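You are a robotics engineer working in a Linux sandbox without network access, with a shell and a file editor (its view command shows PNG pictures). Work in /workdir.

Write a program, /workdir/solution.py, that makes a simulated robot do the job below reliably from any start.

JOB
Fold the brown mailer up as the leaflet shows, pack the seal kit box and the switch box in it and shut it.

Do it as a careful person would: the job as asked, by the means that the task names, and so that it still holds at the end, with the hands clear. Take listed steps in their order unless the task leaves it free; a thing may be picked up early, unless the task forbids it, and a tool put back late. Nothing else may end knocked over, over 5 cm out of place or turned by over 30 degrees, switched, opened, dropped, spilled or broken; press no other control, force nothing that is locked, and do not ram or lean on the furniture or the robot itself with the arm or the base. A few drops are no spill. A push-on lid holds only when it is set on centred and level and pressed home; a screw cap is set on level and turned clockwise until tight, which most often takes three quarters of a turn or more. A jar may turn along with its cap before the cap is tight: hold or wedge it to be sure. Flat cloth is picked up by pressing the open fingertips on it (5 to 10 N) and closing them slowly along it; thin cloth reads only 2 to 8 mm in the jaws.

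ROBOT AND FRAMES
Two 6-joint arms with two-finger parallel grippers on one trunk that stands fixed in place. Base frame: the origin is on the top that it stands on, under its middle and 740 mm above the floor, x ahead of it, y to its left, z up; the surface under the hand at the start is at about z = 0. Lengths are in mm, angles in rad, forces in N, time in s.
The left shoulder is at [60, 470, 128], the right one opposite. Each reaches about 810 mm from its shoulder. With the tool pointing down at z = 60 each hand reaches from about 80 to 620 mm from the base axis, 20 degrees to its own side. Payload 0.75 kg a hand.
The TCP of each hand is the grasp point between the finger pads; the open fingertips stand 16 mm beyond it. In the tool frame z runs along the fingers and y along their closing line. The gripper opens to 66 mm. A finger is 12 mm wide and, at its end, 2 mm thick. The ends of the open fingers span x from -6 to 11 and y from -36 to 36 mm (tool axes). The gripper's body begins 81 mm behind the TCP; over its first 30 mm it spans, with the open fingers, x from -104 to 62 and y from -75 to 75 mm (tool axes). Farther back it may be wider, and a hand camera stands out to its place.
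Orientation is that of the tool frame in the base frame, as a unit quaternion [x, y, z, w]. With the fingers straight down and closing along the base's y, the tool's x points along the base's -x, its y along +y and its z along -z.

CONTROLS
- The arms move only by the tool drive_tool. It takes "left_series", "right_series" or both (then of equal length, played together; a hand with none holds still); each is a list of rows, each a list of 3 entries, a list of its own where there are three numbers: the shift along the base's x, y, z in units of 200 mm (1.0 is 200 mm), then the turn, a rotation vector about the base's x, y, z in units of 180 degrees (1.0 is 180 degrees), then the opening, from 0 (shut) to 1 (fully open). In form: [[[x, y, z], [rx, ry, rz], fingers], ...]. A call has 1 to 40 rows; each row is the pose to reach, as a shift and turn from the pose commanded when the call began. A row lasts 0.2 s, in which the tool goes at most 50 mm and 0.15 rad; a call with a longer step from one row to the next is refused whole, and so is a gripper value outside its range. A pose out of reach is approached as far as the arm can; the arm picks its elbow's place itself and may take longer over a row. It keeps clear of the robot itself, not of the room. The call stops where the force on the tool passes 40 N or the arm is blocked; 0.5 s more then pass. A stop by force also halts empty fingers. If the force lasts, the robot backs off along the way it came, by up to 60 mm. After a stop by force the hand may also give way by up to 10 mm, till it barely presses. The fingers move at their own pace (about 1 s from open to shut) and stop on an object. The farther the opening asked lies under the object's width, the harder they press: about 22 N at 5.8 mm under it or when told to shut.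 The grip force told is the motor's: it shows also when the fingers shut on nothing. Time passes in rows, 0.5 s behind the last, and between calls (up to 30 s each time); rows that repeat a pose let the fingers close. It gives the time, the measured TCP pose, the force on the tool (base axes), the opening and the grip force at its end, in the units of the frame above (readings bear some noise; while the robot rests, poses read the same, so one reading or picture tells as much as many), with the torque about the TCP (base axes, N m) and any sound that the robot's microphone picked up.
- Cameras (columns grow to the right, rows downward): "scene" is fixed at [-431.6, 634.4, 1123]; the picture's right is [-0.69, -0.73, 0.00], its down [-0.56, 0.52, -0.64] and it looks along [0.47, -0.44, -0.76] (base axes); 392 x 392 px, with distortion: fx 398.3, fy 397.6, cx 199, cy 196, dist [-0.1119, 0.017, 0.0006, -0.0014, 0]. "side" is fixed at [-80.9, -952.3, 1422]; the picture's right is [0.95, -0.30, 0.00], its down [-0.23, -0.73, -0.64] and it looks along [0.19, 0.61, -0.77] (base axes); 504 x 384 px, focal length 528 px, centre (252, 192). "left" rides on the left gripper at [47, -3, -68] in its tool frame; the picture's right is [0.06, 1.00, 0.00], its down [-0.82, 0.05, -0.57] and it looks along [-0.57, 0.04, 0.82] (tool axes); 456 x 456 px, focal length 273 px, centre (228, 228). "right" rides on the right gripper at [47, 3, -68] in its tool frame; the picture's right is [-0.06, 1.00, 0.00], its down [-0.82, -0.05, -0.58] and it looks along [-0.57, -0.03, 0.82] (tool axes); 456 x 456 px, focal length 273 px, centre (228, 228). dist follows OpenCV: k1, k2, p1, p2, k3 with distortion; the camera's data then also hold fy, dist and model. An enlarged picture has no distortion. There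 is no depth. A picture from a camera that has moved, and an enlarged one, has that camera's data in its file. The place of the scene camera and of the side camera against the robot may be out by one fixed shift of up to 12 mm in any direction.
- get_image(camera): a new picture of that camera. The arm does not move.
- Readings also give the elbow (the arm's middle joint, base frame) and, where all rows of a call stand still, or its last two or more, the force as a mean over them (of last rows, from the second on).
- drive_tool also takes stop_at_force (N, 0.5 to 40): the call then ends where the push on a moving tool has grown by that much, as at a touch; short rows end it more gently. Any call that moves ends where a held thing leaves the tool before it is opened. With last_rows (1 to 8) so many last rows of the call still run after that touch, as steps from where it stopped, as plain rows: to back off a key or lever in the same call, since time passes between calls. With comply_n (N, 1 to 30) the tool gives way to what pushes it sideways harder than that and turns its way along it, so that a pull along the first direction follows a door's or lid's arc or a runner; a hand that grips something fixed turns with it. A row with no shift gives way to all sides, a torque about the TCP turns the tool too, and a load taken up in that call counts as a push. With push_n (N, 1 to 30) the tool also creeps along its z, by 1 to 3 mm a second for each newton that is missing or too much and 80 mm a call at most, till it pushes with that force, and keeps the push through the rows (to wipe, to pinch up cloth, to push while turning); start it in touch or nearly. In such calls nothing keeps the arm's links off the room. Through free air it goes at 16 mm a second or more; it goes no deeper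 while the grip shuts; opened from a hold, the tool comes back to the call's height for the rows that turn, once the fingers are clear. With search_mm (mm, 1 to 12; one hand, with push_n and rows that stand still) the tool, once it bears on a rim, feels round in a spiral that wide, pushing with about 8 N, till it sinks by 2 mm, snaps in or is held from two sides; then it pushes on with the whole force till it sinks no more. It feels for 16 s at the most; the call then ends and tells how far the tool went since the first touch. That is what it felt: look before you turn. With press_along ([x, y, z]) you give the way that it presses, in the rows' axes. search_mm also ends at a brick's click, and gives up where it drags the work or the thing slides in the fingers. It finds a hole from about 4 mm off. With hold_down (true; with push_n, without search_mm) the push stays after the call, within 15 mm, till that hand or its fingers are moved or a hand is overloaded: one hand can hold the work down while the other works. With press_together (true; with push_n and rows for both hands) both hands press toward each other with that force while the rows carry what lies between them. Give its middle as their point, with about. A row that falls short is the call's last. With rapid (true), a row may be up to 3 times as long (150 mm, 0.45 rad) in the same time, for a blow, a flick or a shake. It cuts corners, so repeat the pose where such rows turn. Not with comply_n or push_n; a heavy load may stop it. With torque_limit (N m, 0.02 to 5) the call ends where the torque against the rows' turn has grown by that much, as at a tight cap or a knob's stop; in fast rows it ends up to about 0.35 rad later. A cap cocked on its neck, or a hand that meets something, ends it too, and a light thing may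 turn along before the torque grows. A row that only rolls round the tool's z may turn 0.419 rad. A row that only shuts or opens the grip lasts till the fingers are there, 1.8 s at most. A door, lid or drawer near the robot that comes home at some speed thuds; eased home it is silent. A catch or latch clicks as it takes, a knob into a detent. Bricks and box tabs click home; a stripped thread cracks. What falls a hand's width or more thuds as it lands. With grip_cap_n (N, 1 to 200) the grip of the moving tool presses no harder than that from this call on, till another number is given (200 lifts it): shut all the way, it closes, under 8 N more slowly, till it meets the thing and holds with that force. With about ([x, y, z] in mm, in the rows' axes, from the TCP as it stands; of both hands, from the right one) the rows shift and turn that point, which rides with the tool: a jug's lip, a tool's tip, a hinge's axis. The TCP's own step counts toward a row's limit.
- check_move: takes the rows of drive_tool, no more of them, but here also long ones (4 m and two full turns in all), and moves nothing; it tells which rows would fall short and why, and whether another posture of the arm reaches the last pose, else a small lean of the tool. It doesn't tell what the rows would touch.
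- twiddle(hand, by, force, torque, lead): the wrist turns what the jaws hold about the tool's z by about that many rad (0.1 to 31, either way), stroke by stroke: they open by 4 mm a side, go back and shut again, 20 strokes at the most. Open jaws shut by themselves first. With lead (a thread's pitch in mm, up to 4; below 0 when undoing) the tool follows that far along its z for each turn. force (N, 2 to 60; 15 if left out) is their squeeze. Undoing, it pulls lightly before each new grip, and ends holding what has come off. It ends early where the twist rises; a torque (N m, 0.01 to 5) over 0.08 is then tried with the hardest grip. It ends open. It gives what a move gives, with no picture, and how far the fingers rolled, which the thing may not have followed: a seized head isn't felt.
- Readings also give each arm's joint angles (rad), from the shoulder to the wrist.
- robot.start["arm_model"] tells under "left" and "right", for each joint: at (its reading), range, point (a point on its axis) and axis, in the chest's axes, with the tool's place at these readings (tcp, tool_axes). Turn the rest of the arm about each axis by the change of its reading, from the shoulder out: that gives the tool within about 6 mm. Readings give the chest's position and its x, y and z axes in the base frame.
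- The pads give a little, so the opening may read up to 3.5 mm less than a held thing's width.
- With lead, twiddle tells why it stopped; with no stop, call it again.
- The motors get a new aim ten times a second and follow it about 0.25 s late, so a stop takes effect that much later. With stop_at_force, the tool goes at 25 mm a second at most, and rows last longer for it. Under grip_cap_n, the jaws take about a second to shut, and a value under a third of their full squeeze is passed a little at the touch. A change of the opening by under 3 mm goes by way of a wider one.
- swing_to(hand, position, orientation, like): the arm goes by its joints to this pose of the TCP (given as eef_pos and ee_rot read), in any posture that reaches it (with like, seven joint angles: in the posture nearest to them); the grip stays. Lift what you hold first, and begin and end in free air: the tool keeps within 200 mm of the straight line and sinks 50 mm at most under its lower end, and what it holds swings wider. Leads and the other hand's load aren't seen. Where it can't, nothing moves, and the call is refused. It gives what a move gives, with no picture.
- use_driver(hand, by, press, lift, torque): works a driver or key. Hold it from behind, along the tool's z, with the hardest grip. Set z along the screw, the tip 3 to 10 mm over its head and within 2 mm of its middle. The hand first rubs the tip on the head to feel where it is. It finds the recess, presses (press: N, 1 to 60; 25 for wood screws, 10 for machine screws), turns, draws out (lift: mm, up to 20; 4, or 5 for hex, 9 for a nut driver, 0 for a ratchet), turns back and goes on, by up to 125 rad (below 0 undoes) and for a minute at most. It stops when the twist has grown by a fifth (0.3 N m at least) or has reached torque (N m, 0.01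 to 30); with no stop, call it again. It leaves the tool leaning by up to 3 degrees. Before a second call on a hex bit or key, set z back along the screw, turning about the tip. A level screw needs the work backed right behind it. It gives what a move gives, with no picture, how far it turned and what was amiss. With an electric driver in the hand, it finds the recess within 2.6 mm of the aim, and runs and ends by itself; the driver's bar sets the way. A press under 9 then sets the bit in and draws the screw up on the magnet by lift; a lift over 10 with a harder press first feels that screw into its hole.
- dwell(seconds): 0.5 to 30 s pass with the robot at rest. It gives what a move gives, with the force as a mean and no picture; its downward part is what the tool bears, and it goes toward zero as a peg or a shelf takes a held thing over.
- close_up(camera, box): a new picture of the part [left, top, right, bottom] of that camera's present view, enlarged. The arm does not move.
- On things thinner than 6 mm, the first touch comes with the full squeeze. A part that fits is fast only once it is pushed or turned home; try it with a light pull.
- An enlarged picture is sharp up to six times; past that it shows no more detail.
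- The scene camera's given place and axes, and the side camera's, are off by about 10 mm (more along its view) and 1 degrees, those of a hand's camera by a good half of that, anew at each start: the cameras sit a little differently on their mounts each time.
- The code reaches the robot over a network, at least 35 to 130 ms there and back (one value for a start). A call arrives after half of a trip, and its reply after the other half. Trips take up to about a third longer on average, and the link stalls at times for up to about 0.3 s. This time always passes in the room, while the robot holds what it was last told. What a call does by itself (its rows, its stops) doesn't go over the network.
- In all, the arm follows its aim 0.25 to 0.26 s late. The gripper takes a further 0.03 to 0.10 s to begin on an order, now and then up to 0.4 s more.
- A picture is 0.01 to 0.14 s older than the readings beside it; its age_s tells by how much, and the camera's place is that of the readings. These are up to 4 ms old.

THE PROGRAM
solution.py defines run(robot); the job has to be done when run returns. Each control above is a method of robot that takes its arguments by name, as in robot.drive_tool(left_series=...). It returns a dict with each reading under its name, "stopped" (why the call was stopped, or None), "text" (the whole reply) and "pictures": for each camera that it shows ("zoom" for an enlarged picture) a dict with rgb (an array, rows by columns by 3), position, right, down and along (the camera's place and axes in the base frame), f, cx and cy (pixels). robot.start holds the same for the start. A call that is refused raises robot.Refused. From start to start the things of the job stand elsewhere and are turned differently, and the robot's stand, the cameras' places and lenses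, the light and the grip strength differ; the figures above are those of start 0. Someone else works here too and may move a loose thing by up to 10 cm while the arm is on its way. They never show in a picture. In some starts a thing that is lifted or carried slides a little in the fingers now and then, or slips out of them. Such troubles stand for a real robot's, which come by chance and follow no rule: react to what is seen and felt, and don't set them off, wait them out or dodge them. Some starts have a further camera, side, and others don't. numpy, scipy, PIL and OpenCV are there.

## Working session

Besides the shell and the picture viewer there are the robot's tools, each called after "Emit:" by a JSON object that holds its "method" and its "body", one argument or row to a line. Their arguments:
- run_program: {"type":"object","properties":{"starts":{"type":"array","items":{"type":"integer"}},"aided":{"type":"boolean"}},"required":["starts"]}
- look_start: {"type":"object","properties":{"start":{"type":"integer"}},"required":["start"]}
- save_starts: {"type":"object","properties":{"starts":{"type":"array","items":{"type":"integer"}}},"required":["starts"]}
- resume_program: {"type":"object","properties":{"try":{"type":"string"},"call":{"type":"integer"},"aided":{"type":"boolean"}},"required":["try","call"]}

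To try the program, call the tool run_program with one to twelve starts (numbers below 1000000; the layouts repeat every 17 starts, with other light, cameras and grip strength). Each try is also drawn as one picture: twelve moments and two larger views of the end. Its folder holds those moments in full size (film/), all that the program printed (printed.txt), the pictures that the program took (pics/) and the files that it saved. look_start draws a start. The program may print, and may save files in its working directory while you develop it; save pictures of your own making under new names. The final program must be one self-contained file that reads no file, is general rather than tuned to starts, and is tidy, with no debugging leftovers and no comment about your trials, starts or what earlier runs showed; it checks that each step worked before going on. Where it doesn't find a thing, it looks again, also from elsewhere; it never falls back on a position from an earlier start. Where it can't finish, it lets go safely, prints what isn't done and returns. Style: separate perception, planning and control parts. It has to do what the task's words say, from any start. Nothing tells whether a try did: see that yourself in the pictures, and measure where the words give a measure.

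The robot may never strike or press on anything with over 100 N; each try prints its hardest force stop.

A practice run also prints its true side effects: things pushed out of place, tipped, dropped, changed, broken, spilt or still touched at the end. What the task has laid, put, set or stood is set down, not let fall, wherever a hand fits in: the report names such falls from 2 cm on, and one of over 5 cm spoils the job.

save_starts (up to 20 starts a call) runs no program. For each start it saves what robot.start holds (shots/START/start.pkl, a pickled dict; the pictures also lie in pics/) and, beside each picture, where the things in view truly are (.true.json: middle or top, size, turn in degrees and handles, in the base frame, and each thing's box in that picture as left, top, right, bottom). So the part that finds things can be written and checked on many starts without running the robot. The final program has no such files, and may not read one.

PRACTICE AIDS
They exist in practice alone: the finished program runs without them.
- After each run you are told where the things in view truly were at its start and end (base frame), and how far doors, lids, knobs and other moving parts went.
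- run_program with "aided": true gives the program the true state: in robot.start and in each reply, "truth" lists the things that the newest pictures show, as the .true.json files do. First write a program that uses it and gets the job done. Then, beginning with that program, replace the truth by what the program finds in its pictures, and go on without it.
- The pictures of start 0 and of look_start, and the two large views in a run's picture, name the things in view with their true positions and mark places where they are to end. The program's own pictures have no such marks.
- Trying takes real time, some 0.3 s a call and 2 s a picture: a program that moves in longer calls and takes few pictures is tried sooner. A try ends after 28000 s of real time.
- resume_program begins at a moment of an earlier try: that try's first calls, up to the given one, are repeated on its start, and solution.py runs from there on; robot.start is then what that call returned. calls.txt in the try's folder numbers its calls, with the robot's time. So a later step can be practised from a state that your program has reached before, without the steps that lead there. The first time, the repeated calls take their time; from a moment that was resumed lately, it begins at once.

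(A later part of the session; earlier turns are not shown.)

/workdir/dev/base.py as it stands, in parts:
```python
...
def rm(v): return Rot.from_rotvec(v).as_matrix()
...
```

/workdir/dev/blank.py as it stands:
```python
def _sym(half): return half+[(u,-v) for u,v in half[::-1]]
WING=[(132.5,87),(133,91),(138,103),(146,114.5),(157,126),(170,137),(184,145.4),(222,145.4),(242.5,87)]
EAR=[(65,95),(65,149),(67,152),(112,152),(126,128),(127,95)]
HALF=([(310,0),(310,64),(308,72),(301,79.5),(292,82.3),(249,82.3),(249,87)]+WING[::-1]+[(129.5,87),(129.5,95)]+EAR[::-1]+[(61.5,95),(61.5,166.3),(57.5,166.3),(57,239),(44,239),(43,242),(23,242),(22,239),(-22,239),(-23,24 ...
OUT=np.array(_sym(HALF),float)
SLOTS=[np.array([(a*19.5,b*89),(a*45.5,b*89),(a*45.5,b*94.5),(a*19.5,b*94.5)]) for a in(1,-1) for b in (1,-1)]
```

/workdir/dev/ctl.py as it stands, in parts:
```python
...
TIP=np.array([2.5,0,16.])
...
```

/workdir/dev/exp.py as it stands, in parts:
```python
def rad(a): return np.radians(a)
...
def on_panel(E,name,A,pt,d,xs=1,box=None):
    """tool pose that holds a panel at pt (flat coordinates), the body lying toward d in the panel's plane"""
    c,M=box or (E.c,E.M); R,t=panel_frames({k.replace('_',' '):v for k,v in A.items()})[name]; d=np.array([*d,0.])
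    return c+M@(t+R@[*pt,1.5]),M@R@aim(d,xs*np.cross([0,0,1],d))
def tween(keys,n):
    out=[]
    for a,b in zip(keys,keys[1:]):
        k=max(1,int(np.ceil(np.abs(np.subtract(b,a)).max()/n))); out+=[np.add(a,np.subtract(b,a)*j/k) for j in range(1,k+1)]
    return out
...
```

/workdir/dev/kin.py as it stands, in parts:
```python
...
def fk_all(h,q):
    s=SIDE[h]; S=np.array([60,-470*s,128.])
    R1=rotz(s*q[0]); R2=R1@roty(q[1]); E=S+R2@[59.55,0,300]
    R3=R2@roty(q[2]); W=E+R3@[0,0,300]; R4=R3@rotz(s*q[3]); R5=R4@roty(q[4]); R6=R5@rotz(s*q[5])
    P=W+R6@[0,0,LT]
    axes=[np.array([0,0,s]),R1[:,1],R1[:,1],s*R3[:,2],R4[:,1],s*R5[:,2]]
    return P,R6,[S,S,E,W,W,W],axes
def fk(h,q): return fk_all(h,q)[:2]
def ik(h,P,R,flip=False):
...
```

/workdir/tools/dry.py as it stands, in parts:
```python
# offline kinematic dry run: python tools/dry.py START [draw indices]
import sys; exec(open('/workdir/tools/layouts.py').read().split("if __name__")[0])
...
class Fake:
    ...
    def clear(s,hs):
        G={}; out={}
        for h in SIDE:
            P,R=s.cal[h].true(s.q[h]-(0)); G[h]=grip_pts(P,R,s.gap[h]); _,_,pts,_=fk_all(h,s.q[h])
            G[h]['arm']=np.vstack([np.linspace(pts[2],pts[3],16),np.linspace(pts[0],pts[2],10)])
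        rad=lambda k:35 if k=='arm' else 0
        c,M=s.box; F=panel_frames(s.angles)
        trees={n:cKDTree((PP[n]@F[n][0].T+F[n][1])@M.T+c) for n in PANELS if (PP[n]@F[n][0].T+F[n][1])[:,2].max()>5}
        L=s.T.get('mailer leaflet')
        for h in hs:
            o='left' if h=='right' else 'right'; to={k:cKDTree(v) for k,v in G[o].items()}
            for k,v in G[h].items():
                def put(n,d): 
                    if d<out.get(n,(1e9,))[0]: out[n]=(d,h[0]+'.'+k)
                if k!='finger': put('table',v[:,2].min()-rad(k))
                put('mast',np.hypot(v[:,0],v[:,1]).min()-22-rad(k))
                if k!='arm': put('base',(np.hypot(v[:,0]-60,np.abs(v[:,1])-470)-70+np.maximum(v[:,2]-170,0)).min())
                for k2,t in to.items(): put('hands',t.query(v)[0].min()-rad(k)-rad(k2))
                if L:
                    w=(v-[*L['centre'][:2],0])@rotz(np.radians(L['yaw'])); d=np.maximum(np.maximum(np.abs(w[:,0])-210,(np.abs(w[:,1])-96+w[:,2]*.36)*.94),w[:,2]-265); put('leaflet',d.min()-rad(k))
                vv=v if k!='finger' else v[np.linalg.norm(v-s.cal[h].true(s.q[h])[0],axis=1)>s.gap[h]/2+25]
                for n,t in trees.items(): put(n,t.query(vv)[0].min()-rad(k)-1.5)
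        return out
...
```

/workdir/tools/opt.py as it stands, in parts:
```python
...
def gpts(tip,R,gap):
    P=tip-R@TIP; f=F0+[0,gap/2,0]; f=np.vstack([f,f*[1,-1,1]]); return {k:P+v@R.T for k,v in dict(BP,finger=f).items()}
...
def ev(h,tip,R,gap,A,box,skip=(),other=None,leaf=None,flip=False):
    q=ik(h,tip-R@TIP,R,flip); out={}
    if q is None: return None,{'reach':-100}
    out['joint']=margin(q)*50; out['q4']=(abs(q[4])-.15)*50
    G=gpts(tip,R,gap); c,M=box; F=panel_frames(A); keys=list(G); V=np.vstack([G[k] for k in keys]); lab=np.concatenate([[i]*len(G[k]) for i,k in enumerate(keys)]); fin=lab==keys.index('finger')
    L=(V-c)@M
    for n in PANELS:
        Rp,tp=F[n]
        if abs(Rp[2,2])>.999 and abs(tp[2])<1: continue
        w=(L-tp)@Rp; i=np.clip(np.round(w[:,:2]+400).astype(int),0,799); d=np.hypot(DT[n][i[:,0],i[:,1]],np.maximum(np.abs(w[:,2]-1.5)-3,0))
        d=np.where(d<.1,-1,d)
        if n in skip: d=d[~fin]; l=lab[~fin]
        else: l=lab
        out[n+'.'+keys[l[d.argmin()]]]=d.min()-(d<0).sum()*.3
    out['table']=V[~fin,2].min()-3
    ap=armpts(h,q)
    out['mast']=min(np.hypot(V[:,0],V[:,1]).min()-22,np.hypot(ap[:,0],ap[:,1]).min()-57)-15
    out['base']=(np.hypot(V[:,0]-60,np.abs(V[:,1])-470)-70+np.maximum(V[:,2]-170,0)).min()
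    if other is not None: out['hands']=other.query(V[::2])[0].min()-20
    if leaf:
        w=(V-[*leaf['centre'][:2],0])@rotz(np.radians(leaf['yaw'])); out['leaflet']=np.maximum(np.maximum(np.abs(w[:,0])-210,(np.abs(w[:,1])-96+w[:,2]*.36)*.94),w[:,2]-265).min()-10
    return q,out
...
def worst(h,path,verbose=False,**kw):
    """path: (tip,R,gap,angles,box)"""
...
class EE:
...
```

```bash
cd /workdir; cat > tools/t7.py <<'E'
exec(open('/workdir/tools/opt.py').read())
import re
D=pickle.load(open('/workdir/runs/022_start15/guard.pkl','rb'))
def segd(V,a,b):
    t=np.clip((V-a)@(b-a)/((b-a)@(b-a)),0,1); return np.linalg.norm(V-a-t[:,None]*(b-a),axis=1)
for d in D:
    m=re.search(r'row (\d+): ([^;]*); short by ([\d.]+)',d['text'])
    if not m or 'joint' in m.group(2): continue
    t=int(m.group(1))/40-float(m.group(3))/np.linalg.norm(d['d']); P=d['P']+d['d']*t; R=rm(d['r']*t)@d['R']
    q=min((ik('left',P,R),ik('left',P,R,True)),key=lambda q:np.abs(q-d['q']).sum()); G=gpts(P+R@TIP,R,66); pts=fk_all('left',q)[2]
    G['fore']=np.linspace(pts[2],pts[3],12)
    def best(f): return min(((f(v).min(),k,v[f(v).argmin()]) for k,v in G.items()),key=lambda x:x[0])
    if 'other' in m.group(2):
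        Po,Ro=fk('right',d['other']); O=gpts(Po+Ro@TIP,Ro,66); r=sorted((cKDTree(b).query(a)[0].min(),k,k2) for k,a in G.items() for k2,b in O.items())
        print('other',[(int(x),a,b) for x,a,b in r[:2]])
    elif P[1]>300:
        a=best(lambda v:np.hypot(v[:,0]-60,v[:,1]-470)+np.maximum(v[:,2]-170,0)); G.pop('fore'); b=best(lambda v:segd(v,pts[0],pts[2])); print('base %d %s'%a[:2],a[2].round(),'upper %d %s'%b[:2],b[2].round(),'q2 %.2f'%q[2])
    else:
        a=best(lambda v:np.hypot(v[:,0],v[:,1])); print('mast %d %s'%a[:2],a[2].round())
E
python tools/t7.py | sort -k1,1 -k3,3 | awk '{printf "%s | ", $0; if (NR%2==0) print ""}'
```

```text
base 111 cam [167. 438.  60.] upper 116 rail [144. 392. 108.] q2 2.60 | base 42 cam [ 83. 434. 165.] upper 51 cam [ 83. 434. 157.] q2 2.66 | 
base 80 cam [140. 457. 135.] upper 81 cam [140. 457. 135.] q2 2.59 | base 88 cam [135. 422. 137.] upper 89 cam [135. 422. 137.] q2 2.72 | 
base 92 cam [147. 439. 103.] upper 95 cam [147. 439. 103.] q2 2.58 | base 19 d405 [ 59. 472. 187.] upper 40 d405 [ 47. 493. 180.] q2 2.69 | 
base 39 d405 [ 92. 450. 172.] upper 43 d405 [ 87. 446. 175.] q2 2.60 | base 58 d405 [117. 482. 123.] upper 58 d405 [117. 482. 123.] q2 2.87 | 
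base 67 d405 [127. 482. 157.] upper 72 d405 [127. 482. 157.] q2 2.61 | base 75 d405 [ 93. 402. 169.] upper 80 d405 [ 95. 398. 139.] q2 2.69 | 
base 87 d405 [141. 498. 171.] upper 93 d405 [141. 498. 171.] q2 2.57 | base 100 finger [147. 420. 134.] upper 99 finger [151. 426. 154.] q2 2.55 | 
base 101 finger [161. 455. 137.] upper 102 finger [161. 455. 137.] q2 2.51 | base 111 finger [170. 453. 146.] upper 111 finger [169. 444. 127.] q2 2.46 | 
base 113 finger [171. 449.  57.] upper 116 cam [175. 440. 153.] q2 2.43 | base 114 finger [170. 438.  90.] upper 113 d405 [157. 404. 219.] q2 2.40 | 
base 115 finger [174. 488.  47.] upper 121 rail [174. 519. 127.] q2 2.46 | base 12 finger [ 67. 460. 170.] upper 36 finger [ 74. 445. 150.] q2 2.69 | 
base 35 finger [ 92. 454. 169.] upper 42 finger [ 93. 444. 136.] q2 2.53 | base 36 finger [ 95. 461. 166.] upper 41 finger [ 94. 454. 146.] q2 2.54 | 
base 37 finger [ 94. 452. 170.] upper 51 finger [ 98. 447. 154.] q2 2.65 | base 49 finger [ 85. 428. 170.] upper 61 finger [ 85. 420. 152.] q2 2.62 | 
base 53 finger [106. 442. 168.] upper 60 finger [108. 434. 141.] q2 2.58 | base 70 finger [129. 460. 111.] upper 70 finger [131. 468. 124.] q2 2.52 | 
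base 78 finger [136. 451. 168.] upper 85 finger [138. 444. 152.] q2 2.58 | base 31 motor [ 75. 444. 172.] upper 51 motor [ 80. 438. 163.] q2 3.00 | 
base 31 motor [ 75. 453. 178.] upper 47 motor [ 75. 453. 178.] q2 3.00 | base 54 motor [108. 443. 169.] upper 62 rail [ 82. 413. 143.] q2 2.88 | 
base 68 motor [121. 446. 173.] upper 75 motor [ 99. 469. 206.] q2 2.91 | base 69 motor [112. 428. 173.] upper 73 rail [127. 443. 115.] q2 2.90 | 
base 73 motor [117. 426. 172.] upper 77 rail [ 95. 401. 131.] q2 2.86 | base 75 motor [106. 420. 177.] upper 78 motor [ 83. 441. 211.] q2 2.91 | 
base 79 motor [133. 453. 175.] upper 87 d405 [145. 484. 138.] q2 2.87 | base 100 rail [157. 446. 151.] upper 100 rail [158. 450. 133.] q2 2.65 | 
base 102 rail [162. 457. 147.] upper 102 d405 [117. 390. 199.] q2 2.53 | base 106 rail [164. 447. 158.] upper 107 finger [159. 429. 134.] q2 2.49 | 
base 109 rail [162. 428. 154.] upper 106 rail [162. 428. 154.] q2 2.52 | base 36 rail [ 71. 435. 168.] upper 49 rail [ 71. 435. 168.] q2 2.78 | 
base 37 rail [ 67. 433. 170.] upper 51 rail [ 67. 433. 170.] q2 2.83 | base 38 rail [ 79. 437. 170.] upper 49 rail [ 78. 440. 175.] q2 2.78 | 
base 4 rail [ 65. 469. 160.] upper 0 finger [ 96. 452. 147.] q2 2.76 | base 40 rail [ 70. 431. 166.] upper 50 rail [ 70. 431. 166.] q2 2.76 | 
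base 43 rail [101. 455. 134.] upper 43 rail [101. 455. 134.] q2 2.90 | base 52 rail [106. 444. 130.] upper 52 rail [106. 444. 130.] q2 2.89 | 
base 67 rail [124. 447. 121.] upper 68 rail [124. 447. 121.] q2 2.88 | base 69 rail [104. 415. 166.] upper 72 d405 [129. 491. 131.] q2 2.66 | 
base 72 rail [130. 451. 166.] upper 81 rail [130. 451. 166.] q2 2.62 | base 73 rail [ 97. 406. 165.] upper 79 finger [106. 409. 151.] q2 2.66 | 
base 83 rail [123. 415. 169.] upper 86 rail [124. 414. 145.] q2 2.63 | base 85 rail [145. 478. 169.] upper 86 finger [146. 469. 136.] q2 2.66 | 
base 86 rail [144. 448. 168.] upper 89 rail [145. 445. 138.] q2 2.65 | base 93 rail [143. 428. 147.] upper 93 rail [143. 428. 147.] q2 2.60 | 
mast 12 cam [  8. -10. 169.] | mast 2 cam [ -0.   2. 146.] | 
mast 38 cam [ 26.  27. 103.] | mast 4 cam [ -3.   4. 163.] | 
mast 0 d405 [  0.   0. 185.] | mast 1 d405 [  1.   1. 301.] | 
mast 1 d405 [  1.  -0. 227.] | mast 17 d405 [ -4.  17. 219.] | 
mast 2 d405 [  3.  -1. 154.] | mast 2 d405 [ -2.  -0. 193.] | 
mast 21 d405 [ 19.  10. 245.] | mast 29 d405 [-21.  21. 139.] | 
mast 4 d405 [ -3.  -3. 231.] | mast 6 d405 [ -6.   3. 258.] | 
mast 0 finger [  0.  -1. 189.] | mast 1 finger [  1.   0. 253.] | 
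mast 1 finger [ -0.   2. 163.] | mast 1 finger [ -1.   1. 256.] | 
mast 10 finger [ 10.   5. 128.] | mast 11 finger [  1.  12. 158.] | 
mast 12 finger [  5.  12. 192.] | mast 13 finger [  7.  11. 125.] | 
mast 20 finger [  1.  20. 107.] | mast 22 finger [-12.  19. 175.] | 
mast 30 finger [-12.  28. 207.] | mast 33 finger [33.  9. 77.] | 
mast 35 finger [ 26.  23. 105.] | mast 45 finger [45. -3. 73.] | 
mast 7 finger [  6.   4. 216.] | mast 8 finger [ -1.   9. 173.] | 
mast 8 finger [ -4.   8. 206.] | mast 0 motor [ -1.   0. 301.] | 
mast 16 motor [  7.  15. 291.] | mast 15 rail [  0.  15. 253.] | 
other [(0, 'cam', 'd405'), (2, 'motor', 'd405')] | other [(1, 'cam', 'd405'), (1, 'motor', 'd405')] | 
other [(1, 'cam', 'motor'), (1, 'finger', 'rail')] | other [(0, 'd405', 'cam'), (0, 'rail', 'finger')] | 
other [(0, 'd405', 'd405'), (1, 'd405', 'rail')] | other [(0, 'd405', 'd405'), (1, 'finger', 'motor')] | 
other [(0, 'd405', 'd405'), (1, 'motor', 'd405')] | other [(0, 'd405', 'finger'), (0, 'd405', 'rail')] | 
other [(0, 'd405', 'finger'), (0, 'motor', 'rail')] | other [(0, 'd405', 'motor'), (0, 'finger', 'cam')] | 
other [(0, 'd405', 'rail'), (0, 'd405', 'finger')] | other [(1, 'd405', 'd405'), (1, 'motor', 'd405')] | 
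other [(1, 'd405', 'd405'), (1, 'rail', 'finger')] | other [(1, 'd405', 'd405'), (2, 'd405', 'motor')] | 
other [(1, 'd405', 'd405'), (2, 'd405', 'rail')] | other [(1, 'd405', 'motor'), (2, 'd405', 'rail')] | 
other [(0, 'finger', 'cam'), (0, 'finger', 'rail')] | other [(0, 'finger', 'd405'), (0, 'd405', 'd405')] | 
other [(0, 'finger', 'd405'), (0, 'rail', 'd405')] | other [(0, 'finger', 'd405'), (1, 'd405', 'd405')] | 
other [(0, 'finger', 'd405'), (1, 'finger', 'rail')] | other [(0, 'finger', 'd405'), (1, 'rail', 'd405')] | 
other [(0, 'finger', 'd405'), (1, 'rail', 'd405')] | other [(0, 'finger', 'd405'), (1, 'rail', 'rail')] | 
other [(0, 'finger', 'finger'), (0, 'd405', 'rail')] | other [(0, 'finger', 'finger'), (1, 'd405', 'cam')] | 
other [(0, 'finger', 'finger'), (1, 'd405', 'rail')] | other [(0, 'finger', 'finger'), (1, 'finger', 'cam')] | 
other [(0, 'finger', 'finger'), (1, 'finger', 'cam')] | other [(0, 'finger', 'finger'), (1, 'finger', 'motor')] | 
other [(0, 'finger', 'finger'), (1, 'finger', 'rail')] | other [(0, 'finger', 'finger'), (1, 'rail', 'finger')] | 
other [(0, 'finger', 'motor'), (1, 'cam', 'd405')] | other [(0, 'finger', 'motor'), (1, 'finger', 'rail')] | 
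other [(0, 'finger', 'rail'), (1, 'finger', 'finger')] | other [(0, 'finger', 'rail'), (1, 'rail', 'motor')] | 
other [(1, 'finger', 'd405'), (1, 'd405', 'motor')] | other [(1, 'finger', 'd405'), (1, 'finger', 'motor')] | 
other [(1, 'finger', 'd405'), (4, 'cam', 'd405')] | other [(1, 'finger', 'finger'), (1, 'finger', 'rail')] | 
other [(1, 'finger', 'finger'), (1, 'rail', 'rail')] | other [(1, 'finger', 'motor'), (2, 'finger', 'rail')] | 
other [(0, 'motor', 'd405'), (0, 'finger', 'd405')] | other [(1, 'motor', 'd405'), (1, 'cam', 'd405')] | 
other [(1, 'motor', 'd405'), (1, 'rail', 'd405')] | other [(0, 'rail', 'd405'), (0, 'd405', 'd405')] | 
other [(0, 'rail', 'finger'), (0, 'finger', 'finger')] | other [(1, 'rail', 'cam'), (1, 'rail', 'finger')] | 
other [(1, 'rail', 'd405'), (2, 'motor', 'd405')] | 
```

```bash
cd /workdir; cat > tools/t7.py <<'E'
exec(open('/workdir/tools/opt.py').read())
import re
D=pickle.load(open('/workdir/runs/022_start15/guard.pkl','rb'))
rows=[]
for i,d in enumerate(D):
    m=re.search(r'row (\d+): ([^;]*); short by ([\d.]+)',d['text'])
    if not m or 'joint' in m.group(2): continue
    t=int(m.group(1))/40-float(m.group(3))/np.linalg.norm(d['d']); P=d['P']+d['d']*t; R=rm(d['r']*t)@d['R']
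    first=re.search(r'short: row (\d+)',d['text']).group(1)
    q=min((ik('left',P,R),ik('left',P,R,True)),key=lambda q:np.abs(q-d['q']).sum())
    if 'other' in m.group(2):
        Po,Ro=fk('right',d['other'])
        if i%3==0: print('other',first,m.group(1),'TCP in other frame',((P-Po)@Ro).round(),'z',(R[:,2]@Ro).round(1),'x',(R[:,0]@Ro).round(1))
    elif P[1]<300: print('mast',first,m.group(1),m.group(3),'in tool',((np.array([0,0,P[2]+110])-P)@R).round(),'up',R[2].round(1),'P',P.round())
E
python tools/t7.py
```

```text
mast 29 29 7.0 in tool [ -96.   33. -114.] up [ 0.  -0.1 -1. ] P [ 66.  83. 111.]
mast 28 28 11.0 in tool [ -93.   15. -139.] up [ 0.2 -0.1 -1. ] P [ 84.  95. 143.]
mast 40 40 7.0 in tool [-85.  28. -97.] up [-0.1  0.2 -1. ] P [ 59.  45. 137.]
mast 34 34 4.0 in tool [ -9.  94. -86.] up [ 0.4  0.5 -0.8] P [ 15.  64. 143.]
mast 34 34 5.0 in tool [-66.  70. -83.] up [-0.   0.7 -0.7] P [52. 34. 62.]
mast 36 36 6.0 in tool [-11.  81. -80.] up [ 0.1  0.8 -0.6] P [ 30.   5. 158.]
mast 37 37 9.0 in tool [-63.  70. -91.] up [-0.6 -0.  -0.8] P [-36.  62. 134.]
mast 36 36 9.0 in tool [-96.  15. -73.] up [-0.5  0.2 -0.9] P [45. 27. 35.]
mast 35 35 11.0 in tool [-96.  57. -56.] up [-0.6  0.2 -0.8] P [38. 47. 82.]
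mast 36 36 8.0 in tool [-108.   55.  -21.] up [-0.7  0.4 -0.6] P [44. 33. 67.]
mast 33 33 4.0 in tool [  -3.  -59. -135.] up [ 0.2  0.3 -0.9] P [ 82.  54. 107.]
mast 33 33 4.0 in tool [ -60.  -54. -111.] up [-0.2  0.2 -1. ] P [44. 70. 91.]
mast 36 36 12.0 in tool [  -9.  -68. -108.] up [-0.2 -0.  -1. ] P [ 60.  26. 126.]
mast 38 38 8.0 in tool [ -52.  -56. -119.] up [ 0.1  0.1 -1. ] P [25. 86. 83.]
mast 33 33 7.0 in tool [ -69.  -36. -119.] up [-0.5  0.4 -0.8] P [ 83.  35. 151.]
mast 36 36 4.0 in tool [-112.    9.  -58.] up [-0.6  0.5 -0.6] P [33. 53. 92.]
mast 35 35 11.0 in tool [-12. -98. -70.] up [-0.  -0.5 -0.9] P [ 41.  29. 121.]
mast 38 38 12.0 in tool [-63. -60. -79.] up [-0.2 -0.4 -0.9] P [ -2.  42. 135.]
mast 40 40 9.0 in tool [  56.   38. -100.] up [ 0.1  0.1 -1. ] P [ 50.   5. 102.]
mast 38 38 11.0 in tool [  -7.  -92. -100.] up [-0.1 -0.1 -1. ] P [-15.  78. 163.]
mast 34 34 4.0 in tool [  59.    6. -110.] up [ 0.   0.1 -1. ] P [51. 31. 86.]
mast 40 40 5.0 in tool [ 69. -25. -97.] up [ 0.2 -0.  -1. ] P [26. 44. 66.]
mast 35 35 6.0 in tool [  1. -94. -79.] up [-0.3 -0.5 -0.8] P [ 32.  46. 121.]
mast 36 36 9.0 in tool [ 24. -74. -89.] up [-0.1 -0.4 -0.9] P [16. 41. 99.]
mast 39 39 11.0 in tool [  24. -106.  -64.] up [ 0.2 -0.5 -0.9] P [-27.  55. 171.]
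mast 39 39 12.0 in tool [ 15. -80. -77.] up [ 0.2 -0.6 -0.8] P [-17.  11. 171.]
mast 38 38 10.0 in tool [ 57. -62. -89.] up [ 0.4 -0.1 -0.9] P [ -7.  54. 169.]
mast 35 35 14.0 in tool [108. -28. -52.] up [ 0.6 -0.2 -0.8] P [39. 38. 13.]
mast 39 39 9.0 in tool [ 28. -86. -85.] up [-0.1 -0.4 -0.9] P [ 19.  54. 101.]
mast 39 39 9.0 in tool [ 84. -70. -73.] up [ 0.4 -0.1 -0.9] P [30. 65. 96.]
mast 33 33 13.0 in tool [ 28. 105. -51.] up [ 0.3  0.6 -0.7] P [ 44.  20. 119.]
mast 34 34 5.0 in tool [ 64.  94. -38.] up [ 0.4  0.6 -0.7] P [33. 34. 93.]
other 35 35 TCP in other frame [ -7. -60.  26.] z [0.  0.4 0.9] x [ 0.9 -0.4  0.1]
other 32 32 TCP in other frame [ 39. -68. -52.] z [-0.   0.4  0.9] x [-0.5 -0.8  0.3]
other 39 39 TCP in other frame [ 26. -22. -31.] z [-0.2  0.4  0.9] x [-0.9  0.3 -0.4]
other 28 28 TCP in other frame [-47. -81.  39.] z [-0.1  0.2  1. ] x [-1.   0.1 -0.1]
other 36 36 TCP in other frame [-47. -40. -72.] z [0.5 0.1 0.9] x [-0.3 -0.9  0.3]
other 26 26 TCP in other frame [-107.    1.  -10.] z [ 0.3 -0.1  0.9] x [-0.9  0.4  0.3]
other 36 36 TCP in other frame [-65. -37. -87.] z [0.4 0.2 0.9] x [-0.8  0.5  0.3]
other 31 31 TCP in other frame [-86.  -9. -44.] z [ 0.3 -0.   1. ] x [ 0.3  0.9 -0.1]
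other 31 31 TCP in other frame [-81.  10. -29.] z [0.3 0.  0.9] x [ 0.4  0.9 -0.2]
other 39 39 TCP in other frame [-42.  39. -33.] z [0.7 0.3 0.7] x [ 0.8 -0.3 -0.6]
other 33 33 TCP in other frame [23. 29. -3.] z [ 0.  -0.3  0.9] x [-0.8  0.5  0.2]
mast 30 30 7.0 in tool [-111.   22. -120.] up [ 0.1  0.4 -0.9] P [121.  21.  67.]
mast 33 33 6.0 in tool [-101.   -8. -133.] up [ 0.1  0.4 -0.9] P [126.  -2.  98.]
other 29 29 TCP in other frame [ 5. 69. -0.] z [-0.4 -0.3  0.9] x [0.8 0.4 0.5]
other 38 38 TCP in other frame [ 33.   7. -13.] z [-0.1 -0.4  0.9] x [ 0.8 -0.6 -0.1]
other 34 34 TCP in other frame [ 54.  38. -51.] z [-0.1 -0.6  0.8] x [ 0.8 -0.6 -0.3]
other 34 34 TCP in other frame [ 40.  27. -78.] z [-0.3 -0.6  0.8] x [-0.6 -0.6 -0.6]
```

```bash
cd /workdir; python - <<'E'
s=open('tools/opt.py').read()
s=s.replace("out['base']=(np.hypot(V[:,0]-60,np.abs(V[:,1])-470)-70+np.maximum(V[:,2]-170,0)).min()","out['base']=min((np.hypot(V[:,0]-60,np.abs(V[:,1])-470)-115+np.maximum(V[:,2]-220,0)).min(),(2.6-q[2])*100)")
open('tools/opt.py','w').write(s)
s=open('tools/dry.py').read()
s=s.replace("np.abs(v[:,1])-470)-70+np.maximum(v[:,2]-170,0)","np.abs(v[:,1])-470)-95+np.maximum(v[:,2]-220,0)")
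open('tools/dry.py','w').write(s)
E
cat > tools/t8.py <<'E'
exec(open('/workdir/tools/opt.py').read())
def earpath(box,keys,be,xs,side,back=()):
    s=1 if side=='left' else -1; E=EE(*box); d=(np.sin(rad(be)),s*np.cos(rad(be))); p0=np.array([61.5+34,s*(95+38)]); out=[]
    for th,ep in [keys[0]]+tween(keys,18):
        A={'front':85,'back':th,side+' back ear':ep}
        out.append((*on_panel(E,side+' back ear',A,p0,d,xs*s),0,A,E.box))
    return out
import itertools
for name,keys,grid in [('raise',[(0,46),(45,20),(90,0)],itertools.product((90,),(-40,40,80),(-30,0))),('over',[(90,0),(146,-14)],itertools.product((230,280),(-60,0,60),(-20,0,20))),('ear',[(88,0),(88,145)],itertools.product((200,250,300),(-80,0,80),(-30,0,30)))]:
    print(name); grid=list(grid)
    for h,xs,flip in itertools.product(('left','right') if name=='raise' else ('left',),(1,-1),(False,True)):
        res=[]
        for box in grid:
            W=worst(h,earpath(box,keys,43,xs,h),skip=(h+' back ear',h+' wing'),flip=flip); k=min(W,key=W.get); res.append((round(W[k]),box,k))
        print(h,xs,flip,sorted(res,reverse=True)[:5])
E
time python tools/t8.py
```

```text
raise
left 1 False [(4, (90, 80, -30), 'left wing.d405'), (4, (90, 40, -30), 'left wing.d405'), (4, (90, -40, 0), 'left wing.d405'), (4, (90, -40, -30), 'left wing.d405'), (-14, (90, 40, 0), 'base')]
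left 1 True [(4, (90, 80, -30), 'left wing.d405'), (4, (90, 40, -30), 'left wing.d405'), (4, (90, -40, 0), 'left wing.d405'), (-4, (90, -40, -30), 'joint'), (-14, (90, 40, 0), 'base')]
left -1 False [(-1, (90, 80, -30), 'left wing.cam'), (-1, (90, 40, -30), 'left wing.cam'), (-1, (90, -40, 0), 'left wing.cam'), (-3, (90, -40, -30), 'joint'), (-16, (90, 40, 0), 'base')]
left -1 True [(-1, (90, 80, -30), 'left wing.cam'), (-1, (90, 40, -30), 'left wing.cam'), (-1, (90, -40, 0), 'left wing.cam'), (-1, (90, -40, -30), 'left wing.cam'), (-16, (90, 40, 0), 'base')]
right 1 False [(4, (90, 80, 0), 'right wing.d405'), (4, (90, 40, 0), 'right wing.d405'), (-14, (90, -40, 0), 'base'), (-50, (90, 80, -30), 'wrap'), (-50, (90, 40, -30), 'wrap')]
right 1 True [(4, (90, 80, -30), 'right wing.d405'), (4, (90, 40, 0), 'right wing.d405'), (1, (90, 80, 0), 'joint'), (-5, (90, 40, -30), 'base'), (-14, (90, -40, 0), 'base')]
right -1 False [(-1, (90, 80, 0), 'right wing.cam'), (-1, (90, 40, 0), 'right wing.cam'), (-16, (90, -40, 0), 'base'), (-50, (90, 80, -30), 'wrap'), (-50, (90, 40, -30), 'wrap')]
right -1 True [(-1, (90, 80, 0), 'right wing.cam'), (-1, (90, 40, 0), 'right wing.cam'), (-16, (90, -40, 0), 'base'), (-50, (90, 80, -30), 'wrap'), (-50, (90, 40, -30), 'wrap')]
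over
left 1 False [(-50, (280, 60, 20), 'wrap'), (-50, (280, 60, 0), 'wrap'), (-50, (280, 60, -20), 'wrap'), (-50, (280, 0, 20), 'wrap'), (-50, (280, 0, 0), 'wrap')]
left 1 True [(4, (280, 60, -20), 'left wing.d405'), (4, (280, 0, 20), 'left wing.d405'), (4, (280, 0, 0), 'left wing.d405'), (4, (280, 0, -20), 'left wing.d405'), (4, (280, -60, 0), 'left wing.d405')]
left -1 False [(-1, (280, 60, -20), 'left wing.cam'), (-1, (280, 0, 0), 'left wing.cam'), (-1, (280, 0, -20), 'left wing.cam'), (-1, (280, -60, -20), 'left wing.cam'), (-1, (230, 60, -20), 'left wing.cam')]
left -1 True [(-50, (280, 60, 20), 'wrap'), (-50, (280, 60, 0), 'wrap'), (-50, (280, 60, -20), 'wrap'), (-50, (280, 0, 20), 'wrap'), (-50, (280, 0, 0), 'wrap')]
ear
left 1 False [(-5, (250, -80, -30), 'lid.rail'), (-28, (200, 0, 30), 'mast'), (-31, (200, 80, 30), 'base'), (-50, (300, 80, 30), 'wrap'), (-50, (300, 80, 0), 'wrap')]
left 1 True [(-5, (300, 80, 0), 'lid.rail'), (-5, (300, 80, -30), 'lid.rail'), (-5, (300, 0, 0), 'lid.rail'), (-5, (250, 80, 0), 'lid.rail'), (-5, (250, 80, -30), 'lid.rail')]
left -1 False [(-31, (200, 0, 30), 'mast'), (-38, (200, 80, 30), 'base'), (-50, (300, 80, 30), 'wrap'), (-50, (300, 80, 0), 'wrap'), (-50, (300, 80, -30), 'wrap')]
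left -1 True [(-31, (200, 0, 30), 'mast'), (-38, (200, 80, 30), 'base'), (-50, (300, 80, 30), 'wrap'), (-50, (300, 80, 0), 'wrap'), (-50, (300, 80, -30), 'wrap')]
real	0m4.648s
user	0m4.716s
sys	0m0.124s
```

```bash
cd /workdir; python - <<'E'
import pickle,numpy as np
np.set_printoptions(precision=0,suppress=True)
for S in range(17):
    s=pickle.load(open(f'shots/{S}/start.pkl','rb')); P=s['pictures']
    print(S,{k:(np.array(P[k]['position']),round(P[k]['f']),P[k]['rgb'].shape[:2],'dist' in P[k]) for k in P if k in('scene','side')},round(P['left']['f']),P['left']['rgb'].shape[:2],'dist' in P['left'])
print(s['pictures']['scene'].keys(), s.keys())
E
cat tools/pnp.py tools/kfit.py tools/t4.py; cat dev/e4.py; cat dev/cal.py | cut -c1-400
```

```text
0 {'scene': (array([-432.,  634., 1123.]), 398, (392, 392), True), 'side': (array([ -81., -952., 1422.]), 528, (384, 504), False)} 273 (456, 456) False
1 {'scene': (array([-162., -363.,  743.]), 361, (392, 392), True), 'side': (array([-186.,  586.,  743.]), 408, (384, 504), False)} 273 (456, 456) False
2 {'scene': (array([ -720., -1400.,  1449.]), 469, (392, 392), True), 'side': (array([-243., -593.,  602.]), 471, (384, 504), False)} 273 (456, 456) False
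3 {'scene': (array([-366., -656., 1116.]), 430, (392, 392), True), 'side': (array([563., 521., 858.]), 500, (384, 504), False)} 273 (456, 456) False
4 {'scene': (array([-208., -541.,  682.]), 329, (392, 392), True), 'side': (array([-115.,  200., 1373.]), 528, (384, 504), False)} 273 (456, 456) False
5 {'scene': (array([-239., -550.,  652.]), 330, (392, 392), True), 'side': (array([589., 710., 649.]), 439, (384, 504), False)} 273 (456, 456) False
6 {'scene': (array([-312., -362.,  854.]), 325, (392, 392), True), 'side': (array([-692., -691., 1411.]), 528, (384, 504), False)} 273 (456, 456) False
7 {'scene': (array([-76., 480., 842.]), 350, (392, 392), True), 'side': (array([518., 477., 822.]), 382, (384, 504), False)} 273 (456, 456) False
8 {'scene': (array([-214., -523.,  793.]), 340, (392, 392), True), 'side': (array([ -667., -1041.,  1132.]), 528, (384, 504), False)} 273 (456, 456) False
9 {'scene': (array([-195.,  465., 1292.]), 430, (392, 392), True), 'side': (array([ -66., -678., 1006.]), 441, (384, 504), False)} 273 (456, 456) False
10 {'scene': (array([-186., -609.,  663.]), 327, (392, 392), True), 'side': (array([-628.,  986., 1274.]), 528, (384, 504), False)} 273 (456, 456) False
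11 {'scene': (array([  45., -857.,  889.]), 359, (392, 392), True), 'side': (array([-407.,  963., 1391.]), 528, (384, 504), False)} 273 (456, 456) False
12 {'scene': (array([ 617., -955.,  750.]), 386, (392, 392), True), 'side': (array([-223.,  987., 1468.]), 528, (384, 504), False)} 273 (456, 456) False
13 {'scene': (array([-230., -446.,  660.]), 354, (392, 392), True), 'side': (array([ -113., -1020.,  1272.]), 528, (384, 504), False)} 273 (456, 456) False
14 {'scene': (array([ 823., -603.,  950.]), 400, (392, 392), True), 'side': (array([ 699., 1140., 1331.]), 528, (384, 504), False)} 273 (456, 456) False
15 {'scene': (array([-170.,  411.,  849.]), 309, (392, 392), True), 'side': (array([-592.,  792., 1349.]), 528, (384, 504), False)} 273 (456, 456) False
16 {'scene': (array([-133., -910.,  728.]), 445, (392, 392), True), 'side': (array([ 86., 809., 563.]), 432, (384, 504), False)} 273 (456, 456) False
dict_keys(['position', 'right', 'down', 'along', 'f', 'cx', 'cy', 'fy', 'dist', 'model', 'age_s', 'rgb']) dict_keys(['stopped', 'text', 'time', 'left_eef_pos', 'left_ee_rot', 'left_wrist_force', 'left_ft_torque', 'left_finger_gap', 'left_grip_force', 'left_joint angles', 'left_elbow', 'right_eef_pos', 'right_ee_rot', 'right_wrist_force', 'right_ft_torque', 'right_finger_gap', 'right_grip_force', 'right_joint angles', 'right_elbow', 'chest position', 'chest axes', 'pictures', 'arm_model'])
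exec(open('/workdir/tools/lib.py').read()); exec(open('/workdir/dev/blank.py').read())
from scipy.ndimage import map_coordinates
def sample_poly(poly,ds,hole=False):
    poly=np.array(poly,float); a=poly; b=np.roll(poly,-1,0)
    area=(a[:,0]*b[:,1]-a[:,1]*b[:,0]).sum(); sg=np.sign(area)*(-1 if hole else 1)
    P=[];N=[];I=[]
    for i,(x,y) in enumerate(zip(a,b)):
        L=np.linalg.norm(y-x)
        if L<4: continue
        n=max(1,int(L/ds)); t=(np.arange(n)+.5)/n; d=(y-x)/L
        P.append(x+t[:,None]*(y-x)); N.append(np.tile([d[1]*sg,-d[0]*sg],(n,1))); I+= [i]*n
    return np.vstack(P),np.vstack(N),np.array(I)
SP,SN,SI=sample_poly(OUT,4)
for k,s_ in enumerate(SLOTS):
    a,b,i=sample_poly(s_,3,True); SP=np.vstack([SP,a]); SN=np.vstack([SN,b]); SI=np.r_[SI,1000+10*k+i]
def masks(rgb):
    f=cv2.GaussianBlur(rgb.astype(np.float32),(0,0),0.8); r,g,b=f[...,0],f[...,1],f[...,2]
    s=r+g+b+15
    card=((r-g)/s>0.005)&((r-b)/s>0.07)&((g-b)/s>0.025)&(r>60)&((r-g)/s<0.13)
    green=((g-r)/s>0.04)&((g-b)/s>0.0)&(g>35)
    return card,green
def camR(p): 
    M=np.column_stack([p['right'],p['down'],p['along']]); U,_,V=np.linalg.svd(M); return U@V
def prj(p,Rc,t,P):
    d=(P-t)@Rc; z=np.maximum(d[:,2],1e-3)
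    return np.stack([p['cx']+p['f']*d[:,0]/z,p['cy']+p['f']*d[:,1]/z],1),d[:,2]
def coarse(p,c,R,card,green,rng=40):
    Rc=camR(p); t=p['position']; H,W=card.shape
    best=None; S=card.astype(np.float32)-green
    for roll in np.radians([-6,-3,0,3,6]):
        R2=Rc@rotz(roll)
        ys,xs=np.mgrid[-rng:H+rng:2,-rng:W+rng:2]
        d=np.stack([(xs+.5-p['cx'])/p['f'],(ys+.5-p['cy'])/p['f'],np.ones_like(xs)],-1)@R2.T
        k=(3-t[2])/np.minimum(d[...,2],-1e-6); X=(t+d*k[...,None]-c)@R
        m=cv2.remap(TEMPL,((X[...,0]+200)).astype(np.float32),((X[...,1]+300)).astype(np.float32),cv2.INTER_LINEAR)*2-1
        sc=cv2.matchTemplate(m.astype(np.float32),S[::2,::2].astype(np.float32),cv2.TM_CCORR)
        j,i=np.unravel_index(sc.argmax(),sc.shape)
        if best is None or sc.max()>best[0]: best=(sc.max(),R2@roty((2*i-rng)/p['f']/1.15)@rotx(-(2*j-rng)/p['f']/1.15))
    return best[1]
TEMPL=np.zeros((600,560),np.float32); cv2.fillPoly(TEMPL,[np.round((OUT+[200,300])*8).astype(np.int32)],1,shift=3)
def match(p,Rc,t,P,N,red,card,green,w):
    x,z=prj(p,Rc,t,P); x2,_=prj(p,Rc,t,P+N*0.5); T3=np.cross([0,0,1],N); x3,_=prj(p,Rc,t,P+T3*.5)
    tg=x3-x; tg/=np.linalg.norm(tg,axis=1)[:,None]+1e-9; n=np.stack([tg[:,1],-tg[:,0]],1); n*=np.sign(((x2-x)*n).sum(1))[:,None]
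    H,W=red.shape; ok=(z>20)&(x[:,0]>3)&(x[:,0]<W-3)&(x[:,1]>3)&(x[:,1]<H-3)
    s=np.arange(-w-3,w+3.01,.5); X=x[:,None]+n[:,None]*s[None,:,None]-.5
    sm=lambda im,o=1: map_coordinates(im,[X[...,1],X[...,0]],order=o,mode='nearest')
    r=sm(red); cd=sm(card.astype(np.float32),0); gr=sm(green.astype(np.float32),0)
    g=(r[:,4:-8]-r[:,8:-4])/(r[:,4:-8]+r[:,8:-4]+20); ss=s[6:-6]
    g2=(r[:,5:-7]-r[:,7:-5])
    val=(cd[:,:-12]>0)&(g>0.1)
    sc=np.where(val,g2,0)*np.exp(-.5*(ss/(w*.8))**2); k=sc.argmax(1); ar=np.arange(len(k)); ok&=sc[ar,k]>5
    k=np.clip(k,1,len(ss)-2); a,b,cc=g2[ar,k-1],g2[ar,k],g2[ar,k+1]; dd=np.clip(.5*(a-cc)/np.minimum(a-2*b+cc,-1e-3),-1,1)*.5
    off=ss[k]+dd
    return ok,x+n*off[:,None],n
def finger_mask(rgb):
    f=cv2.GaussianBlur(rgb.astype(np.float32),(0,0),1); dark=(f.max(2)-f.min(2)<14)&(f.max(2)<110)
    dark=cv2.morphologyEx(dark.astype(np.uint8),cv2.MORPH_OPEN,np.ones((9,9),np.uint8))
    return cv2.dilate(dark,np.ones((9,9),np.uint8))>0
def fit(p,c,R,docoarse=True):
    card,green=masks(p['rgb']); red=p['rgb'][...,0].astype(np.float32); fm=finger_mask(p['rgb'])
    Rc=coarse(p,c,R,card,green) if docoarse else camR(p); t=p['position'].copy(); t0=t.copy()
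    P=c+np.c_[SP,np.full(len(SP),3.)]@R.T; N=np.c_[SN,np.zeros(len(SN))]@R.T
    for w in (16,12,8,6,4,3,2.5,2):
        P[:,2]=np.where(((t-P)*N).sum(1)>0,2.0,3.0)
        ok,m,n=match(p,Rc,t,P,N,red,card,green,w)
        mi=np.clip(m.astype(int),0,[red.shape[1]-1,red.shape[0]-1]); ok&=~fm[mi[:,1],mi[:,0]]
        for it in range(4):
            def res(d): return ((prj(p,rm(d[:3])@Rc,t+d[3:],P[ok])[0]-m[ok])*n[ok]).sum(1)
            r=res(np.zeros(6)); J=np.stack([(res(e*h)-r)/h for e,h in zip(np.eye(6),[1e-4]*3+[1e-2]*3)],1)
            wt=1/(1+(r/(w*.3))**2)**2; A=J.T@(J*wt[:,None]); b=-J.T@(wt*r)
            lam=np.r_[[1]*3,[w*w/300.]*3]; pr=np.r_[0,0,0,t-t0]
            d=np.linalg.solve(A+np.diag(lam),b-lam*pr); Rc=rm(d[:3])@Rc; t=t+d[3:]
    inl=np.abs(r)<1
    return dict(Rc=Rc,t=t,n=inl.sum(),frac=inl.mean(),rms=np.sqrt((r[inl]**2).mean()),idx=np.where(ok)[0],m=m[ok],nn=n[ok],r=r,P=P[ok],cov=np.linalg.inv(A+np.diag(lam)))
def draw(p,Rc,t,c,R):
    im=np.ascontiguousarray(p['rgb'][:,:,::-1]); x,z=prj(p,Rc,t,c+np.c_[OUT,np.full(len(OUT),3)]@R.T)
    for k in range(len(x)):
        if z[k]>10 and z[k-1]>10: cv2.line(im,tuple(((x[k]-.5)*8).astype(int)),tuple(((x[k-1]-.5)*8).astype(int)),(0,0,255),1,cv2.LINE_AA,3)
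    return im
if __name__=='__main__':
    out={}
    for s in (4,8,11):
        D=pickle.load(open(f'runs/005_start{s}/calib.pkl','rb')); c,R=true_pose(D['T']); out[s]=[]
        for i,d in enumerate(D['data']):
            if d['cam']=='scene': continue
            p=d['pic']; F=fit(p,c,R); F.update(cam=d['cam'],last=d['last'],pic={k:v for k,v in p.items() if k!='rgb'},c=c,R=R,i=i); out[s].append(F)
            if s==4: print(i,d['cam'],F['n'],round(F['frac'],2),round(F['rms'],2),F['t']-p['position'],np.degrees(rv(F['Rc']@camR(p).T)),np.sqrt(np.diag(F['cov'])[3:]))
    pickle.dump(out,open('fits.pkl','wb'))
exec(open('/workdir/tools/pnp.py').read().rsplit("if __name__",1)[0])
from scipy.optimize import least_squares
np.set_printoptions(precision=2,linewidth=200)
out=pickle.load(open('fits.pkl','rb'))
def gtorque(h,q):
    P,R,pts,ax=fk_all(h,q); S,E,W=pts[0],pts[2],pts[3]
    ms=[(0.79,(S+E)/2+(E-S)*0.2,1),(0.32,E+(W-E)*.35,2),(0.41,E+(W-E)*.84,3),(0.115,W+R[:,2]*47,4),(0.42,W+R@[-34,0,95],5),(0.18,W+R@[0,0,145],5)]
    tau=np.zeros(6)
    for m,c,k in ms:
        for j in range(k+1): tau[j]+=ax[j]@np.cross((c-pts[j])/1000,[0,0,-9.81*m])
    return tau
sets=[]; ST={s:pickle.load(open(f'shots/{s}/start.pkl','rb')) for s in out}
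for s in out:
    for h in ('left','right'):
        L=[]
        for F in out[s]:
            if F['cam']!=h or F['n']<100 or F['frac']<0.7: continue
            l=ST[s]; P=np.array(l[h+'_eef_pos']); R=Rot.from_quat(l[h+'_ee_rot']).as_matrix()
            F['mp']=R.T@(l['pictures'][h]['position']-P); F['mR']=R.T@camR(l['pictures'][h])
            R=camR(F['pic'])@F['mR'].T; P=F['pic']['position']-R@F['mp']; F['q']=ik(h,P,R); F['tau']=gtorque(h,F['q'])
            F['Wh']=np.linalg.cholesky(np.linalg.inv(F['cov']*1.0+np.diag([.001**2]*3+[.3**2]*3))).T
            L.append(F)
        sets.append((s,h,L)); print(s,h,len(L),L[0]['mp'],rv(L[0]['mR']))
def model(h,F,x,mode):
    dq=x[:6].copy()
    if 'c' in mode: dq+=x[18:24]*F['tau']
    if 'b' in mode: dq+=x[24:30]*np.tanh(F['tau']/0.03)
    if 's' in mode: dq+=x[30:36]*F['q']
    P,R=fk(h,F['q']+dq); S=np.array([60,-470*SIDE[h],0])
    t=P+R@(F['mp']+x[9:12]); Rc=R@rm(x[6:9])@F['mR']
    if 'B' in mode: t=S+rm(x[12:15])@(t-S)+x[15:18]; Rc=rm(x[12:15])@Rc
    return t,Rc
if __name__=='__main__':
  for mode in ['','c','cb','cbB','cbs']:
    print('mode',mode)
    for s,h,L in sets:
        sig=np.r_[[.05]*6,[.02]*3,[6]*3,[.01]*3,[5]*3,[.02]*6,[.02]*6,[.02]*6]
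        def res(x,raw=False):
            r=[]
            for F in L:
                t,Rc=model(h,F,x,mode); e=np.r_[rv(F['Rc']@Rc.T),F['t']-t]
                r.append(e if raw else F['Wh']@e)
            return np.array(r) if raw else np.r_[np.concatenate(r),x/sig]
        o=least_squares(res,np.zeros(36),x_scale=sig,loss='soft_l1'); e=res(o.x,True); x=o.x
        print(s,h[0],'cost %.0f'%o.cost,'rms deg',np.degrees(e[:,:3].std(0)),'mm',e[:,3:].std(0),'dq',np.degrees(x[:6]),'mount',np.degrees(x[6:9]),x[9:12])
        if mode: print('        c',np.degrees(x[18:24]),'b',np.degrees(x[24:30]),'base',np.degrees(x[12:15]),x[15:18],'s',x[30:36]*100)
exec(open('/workdir/tools/kfit.py').read().rsplit("if __name__",1)[0])
import io
for s in (4,8,11):
    D=pickle.load(open(f'runs/005_start{s}/calib.pkl','rb'))
    for h in ('left','right'):
        l=ST[s]; P=np.array(l[h+'_eef_pos']); R=Rot.from_quat(l[h+'_ee_rot']).as_matrix()
        mp=R.T@(l['pictures'][h]['position']-P); mR=R.T@camR(l['pictures'][h]); E=[];Tq=[];Dr=[];prev=None;EP=[]
        for d in D['data']:
            if d['cam']!=h: continue
            R=camR(d['pic'])@mR.T; P=d['pic']['position']-R@mp; q=ik(h,P,R); qc=ik(h,*d['cmd'])
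            if prev is not None: E.append(q-qc); Tq.append(gtorque(h,q)); Dr.append(np.sign(qc-prev)); EP.append(P-d['cmd'][0])
            prev=qc
        E=np.degrees(E);Tq=np.array(Tq);Dr=np.array(Dr)
        o=[]
        for j in range(6):
            A=np.c_[Tq[:,j],Dr[:,j]]; x=np.linalg.lstsq(A,E[:,j],rcond=None)[0]; o.append('%.3f %.2f (%.2f)'%(*x,(E[:,j]-A@x).std()))
        print(s,h[0],' | '.join(o),np.mean(EP,0),np.std(EP,0))
print(Tq.mean(0))
cal={}
for s,h,L in sets:
    sig=np.r_[[.03,.01,.01,.05,.05,.05],[.01]*3,[6]*3,[.005]*3,[6,6,2]]
    def res(x):
        return np.r_[np.concatenate([F['Wh']@(lambda t,Rc:np.r_[rv(F['Rc']@Rc.T),F['t']-t])(*model(h,F,x,'B')) for F in L]),x/sig]
    o=least_squares(res,np.zeros(18),x_scale=sig,loss='soft_l1'); cal[s,h]=dict(x=o.x,mp=L[0]['mp'],mR=L[0]['mR']); print(s,h,o.cost,np.degrees(o.x[:9]),o.x[9:12],np.degrees(o.x[12:15]),o.x[15:])
pickle.dump(cal,open('cal.pkl','wb'))
def run(robot):
    S=4 if things(robot.start)['brown mailer']['centre'][0]>155 else 11
    B=Rig(robot,{h:CAL[S,h]['x'] for h in SIDE}); B.fixed=robot.start['pictures']
    c,M=true_pose(things(robot.start)); W=lambda u,v,w: c+M@[u,v,w]; Wi=lambda P: M.T@(P-c)
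    def tool(z,y): return M@frame(z,y)
    def st(tag,h,pt=TIP): log('%.0f'%B.last['time'],tag,Wi(B.tip(h,pt)),B.force(h).round(),ang(B.last))
    B.swing('right',[300,-300,200],frame([0,0,-1],[0,1,0]))
    t=np.radians(15); RL=tool([0,-np.sin(t),-np.cos(t)],[0,1,0])
    B.swing('left',W(40,85,80),RL); B.drive({'left':[(W(40,85,20),None,0),(W(40,85,4),)]},step=10)
    B.A['left'].load=np.array([0,0,-20]); B.go('left'); st('Lf','left')
    F=np.array([2.5,-33.5,16]); A=B.A['right']
    for tilt,u,vh,r,fr,rot in [(15,90,-95,57,8,1),(15,90,-95,57,8,1)] if S==11 else [(10,90,-95,57,12,0),(10,90,-95,57,12,0)]:
        def RR(t): t=np.radians(t); return tool([0,np.sin(t),-np.cos(t)],[0,1,0])
        log('== tilt',tilt,u)
        B.go('right',W(u,vh-r-5,60),RR(tilt),pt=F)
        B.drive({'right':[(W(u,vh-r-5,8),),(W(u,vh-r-5,4),),(W(u,vh-r-5,0.5),)]},pt=F); st('R','right',F)
        B.pic('right')
        B.go('right',W(u,vh-r,0.5),pt=F,step=2); A.load=M@[0,fr,0]; B.go('right',pt=F); st('in','right',F)
        for a in (8,16,24,32,40,50):
            ar=np.radians(a); A.load=M@[0,fr*np.cos(ar),-fr*np.sin(ar)]
            B.drive({'right':[(W(u,vh-r*np.cos(ar),r*np.sin(ar)),RR(tilt-rot*a*.8))]},pt=F,step=4); st('Ra%d'%a,'right',F)
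            if a==16: B.pic('right',[60,100,200,240])
        B.pic('right'); A.load=np.zeros(3)
        B.go('right',B.tip('right',F)+M@[0,-30,25],pt=F); st('rel','right',F)
        for k in range(2): B.last=robot.dwell(seconds=3); st('dwell','right',F)
    pickle.dump(B.hist,open('hist.pkl','wb'))
CAL={(4, 'left'):{'x': [-0.00459, 0.00227, 0.00079, 0.01938, 0.0123, -0.015, -0.00559, 0.00249, 0.00031, -6.27225, 2.61101, 9.71247, -0.00154, -0.0029, 0.00013, 2.92148, 0.79819, -0.80556]},
(4, 'right'):{'x': [-0.02345, -0.00605, -0.00494, 0.07458, -0.04591, 0.01665, 0.00988, 0.00836, 0.00029, -3.69387, 2.68784, 4.43581, 0.00312, 0.00681, -0.00052, -11.3445, -3.78186, -0.62621]},
(8, 'left'):{'x': [0.00761, -0.00337, -0.00417, -0.02402, 0.00674, -0.00304, 0.00679, 0.0077, 0.00046, -11.71087, -2.98596, 6.72531, 0.00129, 0.00472, -0.00021, 0.0121, -1.99075, -1.24423]},
(8, 'right'):{'x': [-0.0101, 0.00184, 0.00307, 0.03365, -0.01837, -0.08356, 0.00259, 0.00177, -0.00149, 6.93721, -1.61062, -2.02059, 0.00121, -0.0024, -0.00027, -1.93693, -1.35898, 0.1882]},
(11, 'left'):{'x': [0.01668, 0.0004, 0.00169, -0.04997, -0.03899, -0.01572, 0.01357, 0.00199, 0.00066, -1.64069, -0.45572, -0.87027, 0.00146, 0.00075, -0.00041, -6.56074, -2.34564, -0.04272]},
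(11, 'right'):{'x': [0.00658, 0.00202, 0.0018, -0.01775, 0.02286, -0.01839, 0.00218, 0.00251, -0.00064, -1.56755, -0.47196, -4.39398, -0.00565, -0.00492, 0.00018, 5.94088, 0.40914, 0.28411]}}
```

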